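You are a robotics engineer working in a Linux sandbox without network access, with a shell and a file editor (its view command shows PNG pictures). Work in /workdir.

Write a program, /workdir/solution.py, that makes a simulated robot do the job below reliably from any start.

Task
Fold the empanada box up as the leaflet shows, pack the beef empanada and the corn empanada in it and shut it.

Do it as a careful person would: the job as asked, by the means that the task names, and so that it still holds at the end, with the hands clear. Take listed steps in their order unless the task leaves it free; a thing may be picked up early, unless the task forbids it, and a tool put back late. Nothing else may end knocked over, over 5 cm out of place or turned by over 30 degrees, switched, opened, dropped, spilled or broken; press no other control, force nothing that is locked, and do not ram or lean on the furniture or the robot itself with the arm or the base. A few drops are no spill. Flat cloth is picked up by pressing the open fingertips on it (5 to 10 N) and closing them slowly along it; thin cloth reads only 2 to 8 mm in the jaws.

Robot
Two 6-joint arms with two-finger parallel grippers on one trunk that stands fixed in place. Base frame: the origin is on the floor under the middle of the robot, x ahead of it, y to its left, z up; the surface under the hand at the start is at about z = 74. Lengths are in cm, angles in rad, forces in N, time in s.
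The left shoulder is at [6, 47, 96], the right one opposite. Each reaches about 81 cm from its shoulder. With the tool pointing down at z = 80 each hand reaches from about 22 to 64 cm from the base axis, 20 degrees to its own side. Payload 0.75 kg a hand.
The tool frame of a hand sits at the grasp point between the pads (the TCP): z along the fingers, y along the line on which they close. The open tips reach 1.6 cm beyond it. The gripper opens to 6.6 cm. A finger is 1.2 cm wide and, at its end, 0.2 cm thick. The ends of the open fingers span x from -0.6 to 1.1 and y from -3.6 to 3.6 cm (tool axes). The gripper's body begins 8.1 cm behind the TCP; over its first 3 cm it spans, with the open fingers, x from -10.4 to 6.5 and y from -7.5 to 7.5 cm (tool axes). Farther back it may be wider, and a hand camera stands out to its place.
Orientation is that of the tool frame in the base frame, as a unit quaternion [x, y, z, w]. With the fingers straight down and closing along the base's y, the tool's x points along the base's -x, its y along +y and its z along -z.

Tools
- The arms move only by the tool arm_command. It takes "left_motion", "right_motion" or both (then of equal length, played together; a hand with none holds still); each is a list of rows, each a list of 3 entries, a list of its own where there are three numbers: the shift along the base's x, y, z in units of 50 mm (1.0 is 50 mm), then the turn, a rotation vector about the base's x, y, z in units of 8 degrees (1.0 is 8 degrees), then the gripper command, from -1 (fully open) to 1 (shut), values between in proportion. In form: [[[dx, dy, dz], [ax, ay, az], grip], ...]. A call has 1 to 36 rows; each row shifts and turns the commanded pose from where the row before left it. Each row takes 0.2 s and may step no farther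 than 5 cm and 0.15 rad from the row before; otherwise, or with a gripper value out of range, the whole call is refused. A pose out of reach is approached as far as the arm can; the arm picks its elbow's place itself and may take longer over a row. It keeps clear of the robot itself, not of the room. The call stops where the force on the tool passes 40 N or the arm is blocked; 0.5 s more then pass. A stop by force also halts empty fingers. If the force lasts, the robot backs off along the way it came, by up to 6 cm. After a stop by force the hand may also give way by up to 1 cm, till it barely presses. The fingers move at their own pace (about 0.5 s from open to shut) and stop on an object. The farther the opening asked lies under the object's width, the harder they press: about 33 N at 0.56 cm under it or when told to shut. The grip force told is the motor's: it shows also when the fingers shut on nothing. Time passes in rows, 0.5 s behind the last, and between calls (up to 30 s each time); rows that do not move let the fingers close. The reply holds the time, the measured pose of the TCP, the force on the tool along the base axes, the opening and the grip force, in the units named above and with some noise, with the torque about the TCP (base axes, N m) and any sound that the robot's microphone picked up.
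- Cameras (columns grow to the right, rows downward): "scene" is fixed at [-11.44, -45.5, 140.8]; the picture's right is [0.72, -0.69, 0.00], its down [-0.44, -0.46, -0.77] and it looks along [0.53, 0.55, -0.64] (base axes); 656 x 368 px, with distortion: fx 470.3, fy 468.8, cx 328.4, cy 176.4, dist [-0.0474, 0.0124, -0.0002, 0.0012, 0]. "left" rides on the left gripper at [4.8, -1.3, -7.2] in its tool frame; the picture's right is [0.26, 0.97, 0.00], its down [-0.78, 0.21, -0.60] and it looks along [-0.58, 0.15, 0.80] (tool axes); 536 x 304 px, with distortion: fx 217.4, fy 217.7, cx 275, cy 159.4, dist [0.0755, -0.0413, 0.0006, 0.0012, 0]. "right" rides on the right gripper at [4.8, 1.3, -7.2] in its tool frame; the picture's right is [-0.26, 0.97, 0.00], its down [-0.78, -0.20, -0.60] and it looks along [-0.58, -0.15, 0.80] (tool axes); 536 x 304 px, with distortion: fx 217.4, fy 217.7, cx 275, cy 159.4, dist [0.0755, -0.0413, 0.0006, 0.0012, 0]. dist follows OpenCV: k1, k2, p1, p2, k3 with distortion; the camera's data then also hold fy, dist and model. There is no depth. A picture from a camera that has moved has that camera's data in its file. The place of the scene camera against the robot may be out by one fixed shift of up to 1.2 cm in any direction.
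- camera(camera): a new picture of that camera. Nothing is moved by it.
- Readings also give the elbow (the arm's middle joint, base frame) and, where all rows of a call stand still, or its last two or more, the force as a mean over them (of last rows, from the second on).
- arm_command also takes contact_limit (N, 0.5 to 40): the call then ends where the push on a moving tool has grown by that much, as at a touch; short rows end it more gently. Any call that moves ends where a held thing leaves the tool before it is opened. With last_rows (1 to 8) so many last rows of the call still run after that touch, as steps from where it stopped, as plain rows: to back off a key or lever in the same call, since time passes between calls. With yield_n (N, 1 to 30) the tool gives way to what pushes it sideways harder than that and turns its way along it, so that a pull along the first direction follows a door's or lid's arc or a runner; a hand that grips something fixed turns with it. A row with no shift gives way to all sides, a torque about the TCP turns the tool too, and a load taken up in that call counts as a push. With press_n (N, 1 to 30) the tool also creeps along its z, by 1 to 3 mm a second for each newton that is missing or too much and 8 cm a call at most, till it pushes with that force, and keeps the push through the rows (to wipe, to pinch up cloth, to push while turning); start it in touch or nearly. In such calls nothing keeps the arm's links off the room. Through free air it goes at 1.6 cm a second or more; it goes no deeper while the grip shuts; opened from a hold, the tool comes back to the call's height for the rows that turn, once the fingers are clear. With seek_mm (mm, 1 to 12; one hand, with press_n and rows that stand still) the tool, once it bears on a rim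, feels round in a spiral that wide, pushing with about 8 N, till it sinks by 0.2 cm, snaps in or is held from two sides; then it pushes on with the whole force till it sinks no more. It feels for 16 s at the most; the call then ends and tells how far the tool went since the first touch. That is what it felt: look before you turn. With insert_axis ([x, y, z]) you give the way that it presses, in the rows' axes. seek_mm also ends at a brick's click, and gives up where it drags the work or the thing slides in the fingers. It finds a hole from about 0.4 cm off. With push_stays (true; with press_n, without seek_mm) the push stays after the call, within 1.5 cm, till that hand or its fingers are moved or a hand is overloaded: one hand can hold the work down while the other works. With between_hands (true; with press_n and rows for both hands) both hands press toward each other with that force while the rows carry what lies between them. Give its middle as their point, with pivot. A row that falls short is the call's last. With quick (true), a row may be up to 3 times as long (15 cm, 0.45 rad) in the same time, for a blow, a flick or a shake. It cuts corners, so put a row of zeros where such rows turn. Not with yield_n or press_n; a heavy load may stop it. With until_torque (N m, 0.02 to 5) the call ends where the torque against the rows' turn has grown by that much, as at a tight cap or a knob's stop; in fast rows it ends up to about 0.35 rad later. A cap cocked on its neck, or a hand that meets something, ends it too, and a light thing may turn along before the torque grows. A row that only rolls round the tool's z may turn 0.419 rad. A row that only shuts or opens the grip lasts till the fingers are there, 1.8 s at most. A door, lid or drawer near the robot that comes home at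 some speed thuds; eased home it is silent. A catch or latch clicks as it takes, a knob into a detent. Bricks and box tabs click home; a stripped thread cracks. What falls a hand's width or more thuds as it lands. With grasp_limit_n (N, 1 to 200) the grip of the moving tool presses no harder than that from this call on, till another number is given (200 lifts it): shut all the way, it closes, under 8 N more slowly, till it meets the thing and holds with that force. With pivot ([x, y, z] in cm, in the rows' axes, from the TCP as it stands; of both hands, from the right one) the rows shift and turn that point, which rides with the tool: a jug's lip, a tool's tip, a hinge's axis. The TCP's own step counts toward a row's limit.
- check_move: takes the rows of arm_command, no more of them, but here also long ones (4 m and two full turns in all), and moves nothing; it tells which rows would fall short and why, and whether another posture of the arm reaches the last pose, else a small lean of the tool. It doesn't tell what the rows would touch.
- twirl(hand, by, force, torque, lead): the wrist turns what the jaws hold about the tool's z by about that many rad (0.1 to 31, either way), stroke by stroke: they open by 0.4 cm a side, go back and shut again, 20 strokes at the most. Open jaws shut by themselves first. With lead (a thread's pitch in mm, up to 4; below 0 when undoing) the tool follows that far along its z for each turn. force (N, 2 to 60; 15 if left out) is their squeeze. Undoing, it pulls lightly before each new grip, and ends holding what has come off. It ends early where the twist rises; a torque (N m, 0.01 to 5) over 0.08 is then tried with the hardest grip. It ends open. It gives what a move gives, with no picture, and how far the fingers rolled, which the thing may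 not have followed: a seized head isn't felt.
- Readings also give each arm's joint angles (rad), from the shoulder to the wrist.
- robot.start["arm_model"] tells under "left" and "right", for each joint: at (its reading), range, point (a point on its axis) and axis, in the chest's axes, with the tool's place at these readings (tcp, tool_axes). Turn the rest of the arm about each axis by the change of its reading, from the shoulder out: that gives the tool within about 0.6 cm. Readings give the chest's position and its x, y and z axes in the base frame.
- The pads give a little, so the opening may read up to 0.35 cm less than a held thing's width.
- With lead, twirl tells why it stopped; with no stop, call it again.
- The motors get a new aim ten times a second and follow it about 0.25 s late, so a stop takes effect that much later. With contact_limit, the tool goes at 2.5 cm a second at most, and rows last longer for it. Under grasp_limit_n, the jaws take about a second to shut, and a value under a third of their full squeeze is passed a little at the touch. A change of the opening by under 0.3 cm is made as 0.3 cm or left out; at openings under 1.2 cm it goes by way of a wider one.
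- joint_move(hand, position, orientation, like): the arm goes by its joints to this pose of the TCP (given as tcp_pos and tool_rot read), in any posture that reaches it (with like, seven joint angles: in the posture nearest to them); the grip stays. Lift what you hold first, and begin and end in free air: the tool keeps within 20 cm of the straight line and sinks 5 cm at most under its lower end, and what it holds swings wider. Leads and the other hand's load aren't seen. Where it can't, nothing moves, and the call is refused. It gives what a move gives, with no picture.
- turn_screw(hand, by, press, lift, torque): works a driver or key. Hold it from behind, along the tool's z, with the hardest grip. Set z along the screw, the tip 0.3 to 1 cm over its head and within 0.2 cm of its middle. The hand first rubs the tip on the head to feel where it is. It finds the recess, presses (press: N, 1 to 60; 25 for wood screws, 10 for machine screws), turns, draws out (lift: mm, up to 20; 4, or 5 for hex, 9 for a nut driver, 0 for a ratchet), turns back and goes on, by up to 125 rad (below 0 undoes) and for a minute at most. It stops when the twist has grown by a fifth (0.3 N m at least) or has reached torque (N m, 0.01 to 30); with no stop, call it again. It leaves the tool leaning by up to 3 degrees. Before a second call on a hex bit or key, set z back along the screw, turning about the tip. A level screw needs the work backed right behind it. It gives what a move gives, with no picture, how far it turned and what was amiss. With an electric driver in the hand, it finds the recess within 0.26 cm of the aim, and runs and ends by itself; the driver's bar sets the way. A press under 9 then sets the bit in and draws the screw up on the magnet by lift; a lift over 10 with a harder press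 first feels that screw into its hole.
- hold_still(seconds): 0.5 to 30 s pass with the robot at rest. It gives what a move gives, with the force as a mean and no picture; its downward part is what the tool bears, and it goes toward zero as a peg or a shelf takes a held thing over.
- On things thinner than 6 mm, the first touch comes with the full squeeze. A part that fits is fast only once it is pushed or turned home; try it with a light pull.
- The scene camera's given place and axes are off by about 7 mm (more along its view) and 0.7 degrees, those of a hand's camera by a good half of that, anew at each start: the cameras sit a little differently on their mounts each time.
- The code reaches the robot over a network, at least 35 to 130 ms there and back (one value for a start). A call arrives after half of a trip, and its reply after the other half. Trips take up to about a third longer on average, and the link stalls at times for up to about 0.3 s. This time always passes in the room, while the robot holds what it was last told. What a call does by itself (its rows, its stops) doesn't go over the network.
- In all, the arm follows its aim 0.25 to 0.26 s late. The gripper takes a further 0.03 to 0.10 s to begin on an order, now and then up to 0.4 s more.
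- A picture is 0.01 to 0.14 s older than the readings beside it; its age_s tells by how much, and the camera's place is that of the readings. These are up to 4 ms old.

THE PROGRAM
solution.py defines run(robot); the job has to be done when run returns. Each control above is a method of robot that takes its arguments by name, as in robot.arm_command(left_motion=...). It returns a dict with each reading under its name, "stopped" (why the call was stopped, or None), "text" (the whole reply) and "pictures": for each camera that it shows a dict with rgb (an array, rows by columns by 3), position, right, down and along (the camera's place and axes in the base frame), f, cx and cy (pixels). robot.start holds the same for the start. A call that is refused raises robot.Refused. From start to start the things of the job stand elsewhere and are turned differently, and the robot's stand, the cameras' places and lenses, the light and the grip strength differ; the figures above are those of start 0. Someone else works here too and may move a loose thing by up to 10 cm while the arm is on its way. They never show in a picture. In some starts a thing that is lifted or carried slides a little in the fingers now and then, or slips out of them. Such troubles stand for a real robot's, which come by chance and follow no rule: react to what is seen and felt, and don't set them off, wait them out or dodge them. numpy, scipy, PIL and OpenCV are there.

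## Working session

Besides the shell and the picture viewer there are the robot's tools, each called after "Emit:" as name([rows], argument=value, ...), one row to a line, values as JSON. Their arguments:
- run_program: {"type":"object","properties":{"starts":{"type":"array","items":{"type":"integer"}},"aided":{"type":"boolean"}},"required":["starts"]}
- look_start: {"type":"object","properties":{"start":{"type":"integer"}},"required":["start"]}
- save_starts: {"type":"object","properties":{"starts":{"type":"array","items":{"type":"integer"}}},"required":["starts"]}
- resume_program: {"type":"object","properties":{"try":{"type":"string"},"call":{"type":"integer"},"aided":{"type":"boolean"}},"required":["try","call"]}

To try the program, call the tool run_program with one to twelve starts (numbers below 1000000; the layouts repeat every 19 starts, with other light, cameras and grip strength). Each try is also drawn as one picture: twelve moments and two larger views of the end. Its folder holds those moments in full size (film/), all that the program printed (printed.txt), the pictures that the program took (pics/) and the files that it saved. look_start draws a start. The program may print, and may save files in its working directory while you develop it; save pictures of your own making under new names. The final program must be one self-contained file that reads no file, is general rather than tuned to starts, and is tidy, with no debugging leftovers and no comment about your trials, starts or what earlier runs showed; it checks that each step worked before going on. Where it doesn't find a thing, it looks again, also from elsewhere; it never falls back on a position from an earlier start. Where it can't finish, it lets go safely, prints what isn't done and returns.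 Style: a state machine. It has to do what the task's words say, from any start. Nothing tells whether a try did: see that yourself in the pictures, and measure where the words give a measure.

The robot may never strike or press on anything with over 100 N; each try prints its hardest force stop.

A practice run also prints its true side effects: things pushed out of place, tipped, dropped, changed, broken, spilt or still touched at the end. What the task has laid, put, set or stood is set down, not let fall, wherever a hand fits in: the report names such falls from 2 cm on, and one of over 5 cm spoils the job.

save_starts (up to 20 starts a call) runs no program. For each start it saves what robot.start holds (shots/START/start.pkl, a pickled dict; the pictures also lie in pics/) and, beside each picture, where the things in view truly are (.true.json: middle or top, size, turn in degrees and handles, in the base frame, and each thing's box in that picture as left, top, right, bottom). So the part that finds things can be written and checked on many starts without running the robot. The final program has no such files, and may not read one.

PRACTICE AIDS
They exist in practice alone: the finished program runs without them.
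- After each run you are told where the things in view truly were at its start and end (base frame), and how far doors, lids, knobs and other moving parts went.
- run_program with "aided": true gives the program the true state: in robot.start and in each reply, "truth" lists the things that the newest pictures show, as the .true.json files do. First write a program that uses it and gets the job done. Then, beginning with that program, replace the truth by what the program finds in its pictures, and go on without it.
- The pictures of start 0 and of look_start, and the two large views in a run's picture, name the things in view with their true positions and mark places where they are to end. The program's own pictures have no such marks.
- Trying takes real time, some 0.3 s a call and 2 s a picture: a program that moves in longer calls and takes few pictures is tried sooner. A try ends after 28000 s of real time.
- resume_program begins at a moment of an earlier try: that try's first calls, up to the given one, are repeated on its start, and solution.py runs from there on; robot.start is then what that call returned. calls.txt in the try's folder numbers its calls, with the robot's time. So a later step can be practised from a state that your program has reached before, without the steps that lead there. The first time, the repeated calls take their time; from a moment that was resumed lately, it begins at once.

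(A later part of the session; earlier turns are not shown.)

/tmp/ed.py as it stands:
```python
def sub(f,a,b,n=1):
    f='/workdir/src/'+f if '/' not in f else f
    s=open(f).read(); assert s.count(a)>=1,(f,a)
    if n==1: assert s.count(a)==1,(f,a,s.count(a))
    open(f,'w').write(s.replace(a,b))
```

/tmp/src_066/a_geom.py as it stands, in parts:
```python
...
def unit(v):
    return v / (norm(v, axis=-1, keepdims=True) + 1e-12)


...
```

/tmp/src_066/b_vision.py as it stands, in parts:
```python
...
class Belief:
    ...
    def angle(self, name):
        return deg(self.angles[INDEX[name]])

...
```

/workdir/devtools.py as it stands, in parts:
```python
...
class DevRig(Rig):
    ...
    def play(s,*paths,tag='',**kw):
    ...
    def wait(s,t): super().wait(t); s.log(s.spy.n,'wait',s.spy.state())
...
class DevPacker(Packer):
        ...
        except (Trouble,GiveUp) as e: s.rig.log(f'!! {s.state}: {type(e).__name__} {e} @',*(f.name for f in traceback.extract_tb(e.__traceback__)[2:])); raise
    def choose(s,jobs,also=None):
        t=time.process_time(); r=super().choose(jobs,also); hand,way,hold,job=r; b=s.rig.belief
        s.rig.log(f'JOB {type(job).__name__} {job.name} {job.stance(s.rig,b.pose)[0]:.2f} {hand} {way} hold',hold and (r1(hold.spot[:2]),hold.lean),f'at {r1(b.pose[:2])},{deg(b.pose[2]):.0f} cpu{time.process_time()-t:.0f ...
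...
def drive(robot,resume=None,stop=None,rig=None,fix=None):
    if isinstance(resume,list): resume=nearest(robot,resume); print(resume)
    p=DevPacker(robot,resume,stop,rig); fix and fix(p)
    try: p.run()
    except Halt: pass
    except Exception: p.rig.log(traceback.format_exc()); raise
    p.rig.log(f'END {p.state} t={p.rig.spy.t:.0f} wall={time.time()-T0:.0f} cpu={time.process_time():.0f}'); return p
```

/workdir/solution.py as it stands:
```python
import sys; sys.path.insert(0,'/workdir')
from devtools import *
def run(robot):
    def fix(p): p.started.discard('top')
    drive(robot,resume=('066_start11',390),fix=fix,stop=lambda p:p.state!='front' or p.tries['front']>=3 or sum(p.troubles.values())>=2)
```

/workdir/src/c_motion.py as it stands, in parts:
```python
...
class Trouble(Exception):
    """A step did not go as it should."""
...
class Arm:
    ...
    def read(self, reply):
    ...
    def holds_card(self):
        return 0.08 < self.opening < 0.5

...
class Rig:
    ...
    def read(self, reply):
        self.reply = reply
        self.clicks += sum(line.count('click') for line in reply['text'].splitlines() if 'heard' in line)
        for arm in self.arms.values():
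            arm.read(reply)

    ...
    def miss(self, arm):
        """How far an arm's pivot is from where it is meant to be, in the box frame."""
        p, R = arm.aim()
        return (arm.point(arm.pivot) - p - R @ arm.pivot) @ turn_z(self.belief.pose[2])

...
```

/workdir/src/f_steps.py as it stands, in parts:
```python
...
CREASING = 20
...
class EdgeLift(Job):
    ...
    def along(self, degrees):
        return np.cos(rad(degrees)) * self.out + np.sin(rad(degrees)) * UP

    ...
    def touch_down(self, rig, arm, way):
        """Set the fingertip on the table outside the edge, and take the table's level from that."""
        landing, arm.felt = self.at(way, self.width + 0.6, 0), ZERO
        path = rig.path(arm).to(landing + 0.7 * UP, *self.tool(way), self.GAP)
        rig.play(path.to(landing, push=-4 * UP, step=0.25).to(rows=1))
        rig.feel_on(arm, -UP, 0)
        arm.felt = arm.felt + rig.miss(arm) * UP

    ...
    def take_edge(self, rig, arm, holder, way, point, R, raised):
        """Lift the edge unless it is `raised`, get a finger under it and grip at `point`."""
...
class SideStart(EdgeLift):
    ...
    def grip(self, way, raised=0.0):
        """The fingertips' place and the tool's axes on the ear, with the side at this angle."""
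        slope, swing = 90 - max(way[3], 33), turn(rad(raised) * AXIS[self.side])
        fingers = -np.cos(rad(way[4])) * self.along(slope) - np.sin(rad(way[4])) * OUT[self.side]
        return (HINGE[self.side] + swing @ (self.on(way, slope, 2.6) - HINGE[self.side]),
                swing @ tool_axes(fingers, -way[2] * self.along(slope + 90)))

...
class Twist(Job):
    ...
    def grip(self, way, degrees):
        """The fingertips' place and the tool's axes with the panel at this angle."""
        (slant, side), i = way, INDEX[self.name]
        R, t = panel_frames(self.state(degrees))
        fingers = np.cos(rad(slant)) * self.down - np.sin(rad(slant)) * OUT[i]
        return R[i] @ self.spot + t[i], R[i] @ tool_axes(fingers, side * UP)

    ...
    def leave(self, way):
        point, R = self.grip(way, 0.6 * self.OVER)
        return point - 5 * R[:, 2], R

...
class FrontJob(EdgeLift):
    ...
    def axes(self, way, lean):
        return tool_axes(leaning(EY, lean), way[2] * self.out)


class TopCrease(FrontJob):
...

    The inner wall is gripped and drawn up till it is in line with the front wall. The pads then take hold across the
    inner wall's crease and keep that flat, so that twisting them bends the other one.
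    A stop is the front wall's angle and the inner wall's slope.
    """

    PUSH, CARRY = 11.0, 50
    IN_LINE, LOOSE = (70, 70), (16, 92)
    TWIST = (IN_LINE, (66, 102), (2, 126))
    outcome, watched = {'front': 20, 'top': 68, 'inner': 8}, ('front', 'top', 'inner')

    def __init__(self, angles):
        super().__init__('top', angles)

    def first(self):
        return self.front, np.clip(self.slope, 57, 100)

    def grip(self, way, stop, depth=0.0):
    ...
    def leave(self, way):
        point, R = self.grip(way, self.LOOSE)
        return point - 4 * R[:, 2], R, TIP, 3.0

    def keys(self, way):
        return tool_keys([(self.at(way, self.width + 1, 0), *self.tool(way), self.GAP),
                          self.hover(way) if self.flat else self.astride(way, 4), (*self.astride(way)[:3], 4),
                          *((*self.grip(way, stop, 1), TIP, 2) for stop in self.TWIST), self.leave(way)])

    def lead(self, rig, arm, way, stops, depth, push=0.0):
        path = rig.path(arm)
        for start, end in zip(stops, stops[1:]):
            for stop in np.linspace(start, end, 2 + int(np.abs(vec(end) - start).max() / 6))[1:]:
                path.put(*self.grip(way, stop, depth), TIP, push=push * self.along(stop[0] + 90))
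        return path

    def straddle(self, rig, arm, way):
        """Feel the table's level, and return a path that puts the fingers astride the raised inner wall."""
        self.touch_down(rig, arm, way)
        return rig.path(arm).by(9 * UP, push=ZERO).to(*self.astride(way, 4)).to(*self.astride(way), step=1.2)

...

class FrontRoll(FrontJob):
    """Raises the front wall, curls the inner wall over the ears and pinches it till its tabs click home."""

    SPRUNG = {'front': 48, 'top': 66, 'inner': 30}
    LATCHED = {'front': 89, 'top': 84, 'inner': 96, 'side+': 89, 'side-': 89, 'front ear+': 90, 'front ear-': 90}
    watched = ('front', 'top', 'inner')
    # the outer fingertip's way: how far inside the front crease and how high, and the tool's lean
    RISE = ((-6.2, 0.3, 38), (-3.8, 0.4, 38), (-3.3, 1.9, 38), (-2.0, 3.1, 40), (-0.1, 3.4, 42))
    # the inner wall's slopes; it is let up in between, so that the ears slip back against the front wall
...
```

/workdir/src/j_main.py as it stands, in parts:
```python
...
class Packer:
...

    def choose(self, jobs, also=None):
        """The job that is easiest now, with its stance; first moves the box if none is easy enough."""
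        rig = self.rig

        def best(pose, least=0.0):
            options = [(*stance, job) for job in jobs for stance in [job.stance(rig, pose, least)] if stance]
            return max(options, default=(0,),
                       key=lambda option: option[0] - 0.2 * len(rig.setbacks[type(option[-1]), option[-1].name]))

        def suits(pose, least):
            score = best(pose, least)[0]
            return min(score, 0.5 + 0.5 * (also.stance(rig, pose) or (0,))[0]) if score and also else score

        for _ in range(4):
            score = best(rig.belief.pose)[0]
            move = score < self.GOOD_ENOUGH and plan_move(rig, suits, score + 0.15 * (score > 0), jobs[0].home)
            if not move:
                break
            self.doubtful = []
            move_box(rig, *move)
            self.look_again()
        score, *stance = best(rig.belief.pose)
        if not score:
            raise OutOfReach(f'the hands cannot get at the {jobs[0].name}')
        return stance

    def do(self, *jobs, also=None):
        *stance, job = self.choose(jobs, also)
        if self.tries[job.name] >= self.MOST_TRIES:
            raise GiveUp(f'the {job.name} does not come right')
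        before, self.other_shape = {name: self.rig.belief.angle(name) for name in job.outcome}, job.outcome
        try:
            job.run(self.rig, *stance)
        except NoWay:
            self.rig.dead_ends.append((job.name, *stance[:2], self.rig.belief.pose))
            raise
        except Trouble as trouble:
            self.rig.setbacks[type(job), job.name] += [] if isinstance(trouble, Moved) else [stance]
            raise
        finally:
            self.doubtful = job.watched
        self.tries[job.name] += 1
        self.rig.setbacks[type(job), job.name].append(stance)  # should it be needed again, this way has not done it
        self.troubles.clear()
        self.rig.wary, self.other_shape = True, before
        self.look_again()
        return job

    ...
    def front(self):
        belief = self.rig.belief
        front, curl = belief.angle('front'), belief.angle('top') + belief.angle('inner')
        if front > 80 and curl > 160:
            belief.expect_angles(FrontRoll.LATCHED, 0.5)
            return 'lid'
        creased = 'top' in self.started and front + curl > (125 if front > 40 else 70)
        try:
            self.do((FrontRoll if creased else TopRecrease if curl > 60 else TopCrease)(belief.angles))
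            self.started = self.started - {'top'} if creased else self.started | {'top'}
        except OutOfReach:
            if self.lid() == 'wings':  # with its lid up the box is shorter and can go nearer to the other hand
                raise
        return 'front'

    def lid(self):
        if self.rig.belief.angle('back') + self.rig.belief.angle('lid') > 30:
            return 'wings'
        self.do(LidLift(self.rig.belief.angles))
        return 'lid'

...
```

```bash
cd /workdir && W=170 ./lg 069 | grep -v ' perform .* o[0-9.]*/[0-9] \| o[12].[0-9]*/[23][0-9] ' | grep -n 'JOB\|take_strip\|touch\|wait\|INSPECT\|o0\.' | head -30; grep -A3 'take_strip' runs/069*/log.txt | head -8 | cut -c1-150; sed -n '/^def scan_hinges/,/^def explain/p' src/g_look.py
```

```text
2:JOB TopRecrease top 0.64 left (0, 0, 1, 38) hold ([-2.0, 5.0], 40) at [38.7, 17.1],169 cpu0
3:403 touch_down |l e[0.18,-0.1,0.02] 0.2 F[6,-2,9] | 39.2,16.7,169 
4:404 take_strip |l e[0.18,0.04,-0.11] 0.3 F[-3,1,4] | 39.2,16.7,169 F=0 T=30 I=61 Ef+=72 Ef-=72
5:405 take_strip |l e[0.25,-0.99,-0.02] 0.8 F[9,-6,12] o0.38/33 | 39.2,16.7,169 T=38
6:406 perform |l e[0.22,-0.31,0.21] 0.8 F[7,-4,5] o0.35/33 | 39.2,16.7,169 T=71 I=62 Ef+=74 Ef-=74
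7:407 wait 39.3,16.7,169 I=63
8:416 INSPECT err[-0.5, 0.1],0.3 T~77(37) I~22(60) | 39.4,17.0,169  cpu8
10:JOB FrontRoll front 0.61 left (0, 0, 1, 38) hold ([-2.0, 5.0], 40) at [38.9, 17.1],169 cpu0
11:426 touch_down |l e[0.04,-0.12,0.04] 0.3 F[3,-2,6] | 39.3,16.8,169 
15:460 INSPECT err[-0.6, 0.1],0.1 F~43(49) T~69(35) I~32(71) Ef+~72(80) Ef-~72(80) | 39.1,16.9,170  cpu4
17:JOB TopRecrease top 0.64 left (0, 0, 1, 38) hold ([-2.0, 5.0], 40) at [38.5, 17.0],170 cpu0
18:470 touch_down |l e[0.2,-0.06,0.02] 0.4 F[6,-1,6] | 39.2,16.6,170 
19:471 take_strip |l e[0.13,0.03,-0.04] 0.5 F[-1,1,3] | 39.2,16.6,170 F=1.3 T=30 I=62 L=31 Ef+=72 Ef-=72
20:472 take_strip |l e[0.32,-0.81,-0.01] 1.2 F[8,-5,9] o0.38/33 | 39.2,16.7,170 F=0 T=37 I=61 L=30
21:473 perform |l e[0.28,-0.11,0.32] 0.4 F[5,-2,4] o0.35/33 | 39.2,16.7,170 F=1.6 T=70 I=62 Ef+=74 Ef-=74
22:474 wait 39.2,16.7,170 F=1.0 I=63
23:483 INSPECT err[-0.5, 0.1],-0.3 F~12(17) T~76(32) I~21(62) | 39.3,16.9,170  cpu9
25:JOB FrontRoll front 0.64 left (0, 0, 1, 38) hold ([-2.0, 5.0], 40) at [38.8, 17.0],170 cpu0
26:493 touch_down |l e[-0.04,-0.13,-0.01] 0.5 F[4,-1,6] | 39.3,16.8,170 
29:522 INSPECT err[-0.7, 0.0],0.3 F~43(49) T~69(36) I~31(72) Ef+~73(80) Ef-~72(80) | 39.2,17.1,170  cpu4
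404 take_strip |l e[0.18,0.04,-0.11] 0.3 F[-3,1,4] | 39.2,16.7,169 F=0 T=30 I=61 Ef+=72 Ef-=72
405 take_strip |l e[0.25,-0.99,-0.02] 0.8 F[9,-6,12] o0.38/33 | 39.2,16.7,169 T=38
406 perform |l e[0.22,-0.31,0.21] 0.8 F[7,-4,5] o0.35/33 | 39.2,16.7,169 T=71 I=62 Ef+=74 Ef-=74
407 wait 39.3,16.7,169 I=63
408 perform |l e[0.13,0.07,-0.02] 0.2 F[1,1,-3] o2.97/0 | 39.3,16.7,169 F=14 T=37 I=60 Ef+=72 Ef-=72
--
471 take_strip |l e[0.13,0.03,-0.04] 0.5 F[-1,1,3] | 39.2,16.6,170 F=1.3 T=30 I=62 L=31 Ef+=72 Ef-=72
472 take_strip |l e[0.32,-0.81,-0.01] 1.2 F[8,-5,9] o0.38/33 | 39.2,16.7,170 F=0 T=37 I=61 L=30
def scan_hinges(belief, views, names):
    """Try these hinges at all angles; they stay as expected unless the views clearly speak for others."""
    cameras = []
    for view in views:
        R, t, _, covariance = belief.prediction(view)
        fit = fit_box(view, R, t, belief.angles, covariance)
        if fit is not None:
            cameras.append((view, turn(fit[0][3:6]) @ R, t + fit[0][:3], fit[0][6:]))
    expected = angles = belief.angles

    def score(option):
        return (sum(resemblance(view, R, t, option + change) for view, R, t, change in cameras)
                - np.interp(deg(np.abs(option - expected)), (0, 8, 25, 125), (0, 0.6, 4, 6)).sum())

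    for name in names * min(len(names), 2):
        options = [with_angle(angles, name, a) for a in range(0, 126, 3 if name in ('back', 'lid') else 6)]
        if name == 'back':
            slope = deg(angles[INDEX['back']] + angles[INDEX['lid']])
            options += [with_stand(angles, a, slope) for a in range(0, 93, 4)]
        angles = max([angles] + options, key=score)
    belief.expect_angles({name: deg(angles[INDEX[name]]) for name in names})


def explain(belief, views, names):
```

```bash
cd /workdir && python3 - <<'E'
import sys; sys.path.insert(0,'/tmp')
from ed import sub
f='/workdir/src/f_steps.py'; a=open(f).read(); i=a.index("    def straddle"); j=a.index("class FrontRoll")
a=a[:i]+'''    def deepen(self, rig, arm, way):
        """Get the pads over the one crease but not the other; as the arm gives way, their depth is checked."""
        point, R = self.grip(way, self.TWIST[0], 1)
        aim, radius = point, point - HINGE[INDEX['front']]
        for _ in range(3):
            path = rig.path(arm).to(gap=self.SLIDING, rows=3).to(aim, R, step=0.5)
            rig.play(path.to(rows=1).to(gap=0, rows=4).to(rows=2))
            too_high = norm((radius + aim - point + rig.miss(arm))[1:]) - norm(radius)
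            if not arm.holds_card():
                raise Trouble('the top of the wall is not in the fingers')
            if abs(too_high) < 0.17:
                break
            aim = aim - too_high * unit(radius)

    def perform(self, rig, arm, holder, way):
        point, R = self.grip(way, self.first())
        if self.flat:
            self.take_edge(rig, arm, holder, way, point, R, self.slope > 15)
        else:
            self.touch_down(rig, arm, way)
            path = rig.path(arm).by(9 * UP, push=ZERO).to(*self.astride(way, 4)).to(*self.astride(way), step=1.2)
            rig.play(path.to(point, step=0.6).to(gap=0, rows=5).to(rows=2))
        if not arm.holds_card():
            raise Trouble('the inner wall is not in the fingers')
        rig.play(self.lead(rig, arm, way, (self.first(), self.IN_LINE, self.TWIST[0]), 0, self.BEARING), holding=True)
        self.deepen(rig, arm, way)
        rig.play(self.lead(rig, arm, way, self.TWIST, 1), holding=True)
        rig.wait(CREASING)
        path = self.lead(rig, arm, way, (self.TWIST[-1], self.LOOSE), 1).to(gap=3.0, rows=4)
        rig.play(path.to(*self.leave(way), step=1.2))


class TopRecrease(TopCrease):
    """The same for a wall that is curled already: it is drawn back first, and gripped anew where it rests."""

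    TWIST, SLIDING, BEARING = ((36, 72), (30, 102), (2, 126)), 4.5, 0.0

    def first(self):
        return 15, 90

    def astride(self, way, above=0.0):
        edge = HINGE[INDEX['front']] + 4.85 * self.along(self.front) + 4.7 * self.along(self.slope)
        return vec(0, max(edge[1], -11) - 2.2, edge[2] - 2 + above), self.axes(way, 0), TIP, OPEN


'''+a[j:]
open(f,'w').write(a)
sub('f_steps.py',"""    TWIST = (IN_LINE, (66, 102), (2, 126))
""","""    TWIST, SLIDING, BEARING = (IN_LINE, (66, 102), (2, 126)), 1.8, 2.0
""")
sub('f_steps.py',"""self.astride(way, 4), (*self.astride(way)[:3], 4),
""","""self.astride(way, 4), (*self.astride(way)[:3], 4),
                          (*self.grip(way, self.IN_LINE), TIP, 2),
""")
E
sed -i "s/p.tries\['front'\]>=3/p.tries['front']>=2/" solution.py
```

```text
(no output)
```

Emit:
resume_program(try="066_start11", call=390, aided=true)

```text
start 11: the program ran to its end; ended at 1410 s after 54 calls; force stops 0; side effects: none; picture: runs/070_start11/film.png
truly, at the start (base frame, cm): empanada box middle [34.3, 28.8, 74.1], turned 170.0 degrees; beef empanada middle [36.3, -13.6, 76.1], turned 6.0 degrees; empanada box inside top [34.2, 28.6, 74.3], turned 170.0 degrees; corn empanada middle [36.1, -23.6, 76.1], turned -9.0 degrees; empanada box left side middle [44.5, 27.0, 74.1], turned to 0.0 degrees (shut 90.0, open 0.0); empanada box left front ear middle [46.2, 37.0, 74.1], turned to -0.0 degrees (shut 90.0, open 0.0); empanada box front wall middle [36.0, 38.6, 74.1], turned to -0.0 degrees (shut 90.0, open 0.0); empanada box wall top middle [36.4, 41.1, 74.1], turned to -0.0 degrees (shut 90.0, open 0.0); empanada box inner wall middle [36.8, 43.6, 74.1], turned to 0.0 degrees (shut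 90.0, open 0.0); empanada box leaflet middle [65.1, 33.3, 87.3], turned -88.0 degrees; empanada box left back ear middle [42.8, 17.3, 74.1], turned to 0.0 degrees (shut 90.0, open 0.0); empanada box back wall middle [32.6, 19.0, 74.1], turned to -0.0 degrees (shut 90.0, open 0.0); empanada box lid flap middle [29.4, 0.9, 74.1], turned to 0.0 degrees (shut 90.0, open 0.0); empanada box right side middle [24.0, 30.5, 74.1], turned to 0.0 degrees (shut 90.0, open 0.0); empanada box right front ear middle [25.8, 40.6, 74.1], turned to -0.0 degrees (shut 90.0, open 0.0); serving board middle [36.2, -18.6, 74.4], turned -1.0 degrees
truly, at the end (base frame, cm): empanada box middle [39.3, 17.1, 74.2], turned 170.0 degrees; beef empanada middle [36.3, -13.6, 76.1], turned 6.0 degrees; empanada box inside top [39.3, 16.9, 74.3], turned 170.0 degrees; corn empanada middle [36.1, -23.6, 76.1], turned -9.0 degrees; empanada box right side middle [31.2, 18.5, 76.4], turned to 88.7 degrees (shut 90.0, open 0.0); empanada box wall top middle [40.6, 24.3, 78.7], turned to 79.3 degrees (shut 90.0, open 0.0); empanada box inner wall middle [40.5, 24.0, 76.6], turned to 99.7 degrees (shut 90.0, open 0.0); empanada box front wall middle [40.6, 24.7, 76.4], turned to 89.5 degrees (shut 90.0, open 0.0); empanada box right back ear middle [32.4, 10.8, 76.5], turned to 89.2 degrees (shut 90.0, open 0.0); empanada box left side middle [47.4, 15.7, 76.4], turned to 88.7 degrees (shut 90.0, open 0.0); empanada box back wall middle [37.6, 7.3, 74.2], turned to -0.1 degrees (shut 90.0, open 0.0); empanada box right lid wing middle [26.8, 0.8, 78.5], turned to 0.1 degrees (shut 90.0, open 0.0); empanada box lid middle [36.2, -0.6, 78.3], turned to 35.3 degrees (shut 90.0, open 0.0); serving board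 middle [36.2, -18.6, 74.4], turned -1.0 degrees; empanada box lid flap middle [35.1, -6.7, 84.2], turned to 43.6 degrees (shut 90.0, open 0.0); empanada box leaflet middle [65.1, 33.3, 87.3], turned -88.0 degrees
truly, parts that move: empanada box left side turns from 90 (shut) to 0 (open) degrees: 0 at the start, 0 to 88.7 on the way, 88.7 at the end; empanada box left front ear turns from 90 (shut) to 0 (open) degrees: -0 at the start, -0 to 107 on the way, 89.6 at the end; empanada box front wall turns from 90 (shut) to 0 (open) degrees: -0 at the start, -0 to 93 on the way, 89.5 at the end; empanada box wall top turns from 90 (shut) to 0 (open) degrees: -0 at the start, -0 to 96.7 on the way, 79.3 at the end; empanada box inner wall turns from 90 (shut) to 0 (open) degrees: 0 at the start, 0 to 108.8 on the way, 99.7 at the end; empanada box left back ear turns from 90 (shut) to 0 (open) degrees: 0 at the start, 0 to 85.8 on the way, 85.7 at the end; empanada box back wall turns from 90 (shut) to 0 (open) degrees: -0 at the start, -0.3 to -0 on the way, -0.1 at the end; empanada box lid flap turns from 90 (shut) to 0 (open) degrees: 0 at the start, 0 to 43.7 on the way, 43.6 at the end
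```

```bash
cd /workdir && W=150 ./lg 070 | head -34
```

```text
== 392 front t=1250 wall=1 cpu=1
JOB TopRecrease top 0.64 left (0, 0, 1, 38) hold ([-2.0, 5.0], 40) at [38.7, 17.1],169 cpu0
402 touch_down |l e[0.22,0,0.01] 0.3 F[6,-0,8] | 39.3,16.9,169 
403 perform |l e[0.06,0.2,0.06] 0.3 F[-3,4,0] o0.17/33 | 39.3,16.9,169 F=18 T=19 I=52 Ef+=72 Ef-=72
404 perform |l e[0.11,0.54,-0.04] 0.5 F[-2,4,-0] o0.17/33 | 39.2,16.9,170 F=39 T=20 I=12 S+=75 S-=75
405 deepen |l e[0.16,-0.07,-0.15] 0.3 F[2,-1,4] o0.24/33 | 39.2,16.9,170 F=34 T=34 I=9
406 perform |l e[0.12,-0.14,0.41] 0.8 F[7,-4,7] o0.35/32 | 39.2,16.9,170 F=5.0 T=94 I=35 S+=76 S-=76 Ef+=77 Ef-=77
407 wait 39.3,16.9,169 F=3.5 T=97 I=34 Ef+=78 Ef-=78
408 perform |l e[0.11,0.03,-0.06] 0.2 F[0,-0,-4] o2.97/0 | 39.3,16.9,169 F=17 T=56 I=21 Ef+=72 Ef-=72
414 INSPECT err[-0.5, 0.1],-0.6 T~68(56) I~9(21) S+~82(76) S-~82(76) | 39.3,17.1,170  cpu4
== 414 front t=1332 wall=126 cpu=5
JOB FrontRoll front 0.62 left (0, 0, 1, 38) hold ([-2.0, 5.0], 40) at [38.8, 17.2],169 cpu0
424 touch_down |l e[0.15,0.01,-0.01] 0.5 F[9,-1,12] | 39.3,16.9,170 
425 perform |l e[0.4,0.1,0.04] 0.9 F[4,-6,2] | 39.3,16.9,170 F=86 T=46 I=22 S+=74 S-=74 Ef+=99 Ef-=99
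426 perform |l e[0.31,0.42,0.3] 1.1 F[3,-3,2] o4.83/0 | 39.2,16.9,170 F=93 T=39 I=44 S+=80 S-=80 Ef+=107 Ef-=107
427 perform |l e[0.21,0.38,0.18] 1.0 F[-2,-3,3] o5.18/1 | 39.2,16.9,170 F=88 T=45 I=35 Ef+=95 Ef-=95
428 perform |l e[0.27,0.21,-0] 0.6 F[2,-1,-1] o4.62/1 | 39.2,16.9,170 F=87 T=49 I=52 S+=82 S-=82 Ef+=91 Ef-=91
429 perform |l e[0.23,0.27,-0.02] 0.7 F[-3,-2,2] o4.97/2 | 39.2,16.8,170 F=86 T=51 I=37 Ef+=90 Ef-=90
430 perform |l e[0.3,0.17,-0.08] 0.4 F[5,-3,2] o4.65/0 | 39.2,16.8,170 F=85 T=54 I=52 L=32 S+=83 S-=83 Ef+=89 Ef-=89
431 perform |l e[0.42,0.08,-0.32] 0.7 F[3,-2,3] o4.27/0 | 39.2,16.8,170 F=86 I=67 L=31 S+=84 S-=84
432 perform |l e[0.3,0.03,-0.15] 0.4 F[1,-1,2] o2.83/0 | 39.2,16.8,170 F=88 T=81 I=75 S+=89 S-=89
433 perform |l e[0.09,0.31,0.11] 0.4 F[6,-2,3] o3.33/1 | 39.2,16.8,170 F=87 T=78 I=69
434 perform |l e[0.05,0.25,0.13] 0.2 F[-3,2,-0] o0.84/28 | 39.2,16.8,170 F=90 T=73 I=107 L=32 S+=88 S-=88 Ef+=90 Ef-=90
435 perform |l e[0.05,0.29,0.15] 0.3 F[-3,1,0] o0.88/28 | 39.2,16.8,170 T=71 I=109
436 perform |l e[0.02,0.2,0.06] 0.9 F[5,-2,3] o0.88/28 | 39.2,16.8,170 T=80 I=101 L=31 S+=89 S-=89 heard: click, click
437 perform |l e[0.03,0.08,-0.01] 0.3 F[-4,2,-3] o2.97/0 | 39.2,16.8,170 T=79 I=100
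438 perform |l e[-0.04,0.09,-0.1] 0.4 F[-1,-2,-3] | 39.2,16.8,170 
444 INSPECT err[-0.4, 0.2],-0.4 T~84(79) | 39.3,17.1,170  cpu2
== 444 front t=1410 wall=237 cpu=8
END front t=1410 wall=237 cpu=8
```

```bash
cd /workdir && python3 - <<'E'
import sys; sys.path.insert(0,'/tmp')
from ed import sub
sub('j_main.py',"def choose(self, jobs, also=None):","def choose(self, jobs, also, needed):")
sub('j_main.py',"""        if not score:
            raise OutOfReach""","""        if score <= needed:
            raise OutOfReach""")
sub('j_main.py',"""    def do(self, *jobs, also=None):
        *stance, job = self.choose(jobs, also)""","""    def do(self, *jobs, also=None, needed=0.0):
        *stance, job = self.choose(jobs, also, needed)""")
sub('j_main.py',"""        try:
            self.do((FrontRoll if creased else TopRecrease if curl > 60 else TopCrease)(belief.angles))
""","""        job = (FrontRoll if creased else TopRecrease if curl > 60 else TopCrease)(belief.angles)
        try:
            self.do(job, needed=0.0 if self.lid_is_up() else 0.2)
""")
sub('j_main.py',"""    def lid(self):
        if self.rig.belief.angle('back') + self.rig.belief.angle('lid') > 30:
""","""    def lid_is_up(self):
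        return self.rig.belief.angle('back') + self.rig.belief.angle('lid') > 30

    def lid(self):
        if self.lid_is_up():
""")
sub('/workdir/devtools.py',"""    def choose(s,jobs,also=None):
        t=time.process_time(); r=super().choose(jobs,also)""","""    def choose(s,jobs,*a):
        t=time.process_time(); r=super().choose(jobs,*a)""")
E
python3 mock.py 11 2>&1 | tail -2 | cut -c1-250; cat > solution.py <<'E'
import sys; sys.path.insert(0,'/workdir')
from devtools import *
def run(robot):
    drive(robot,stop=lambda p:sum(p.troubles.values())>=4)
E
```

```text
11 done 1332s 605c 137p cpu91 M Sil0.6 M Fol0.8 M Sil0.7 M Fol0.9 Ear1.0 Eal1.0 M Eal1.0 Eal1.0 M M M M Lil1.0 M Tol0.1 M Frl0.6 Wir1.0 Wir0.7 M Wir0.7 Wir1.0 M Flr1.0 M Bal1.0 Par1.0 Par1.0 M Shl0.9
```

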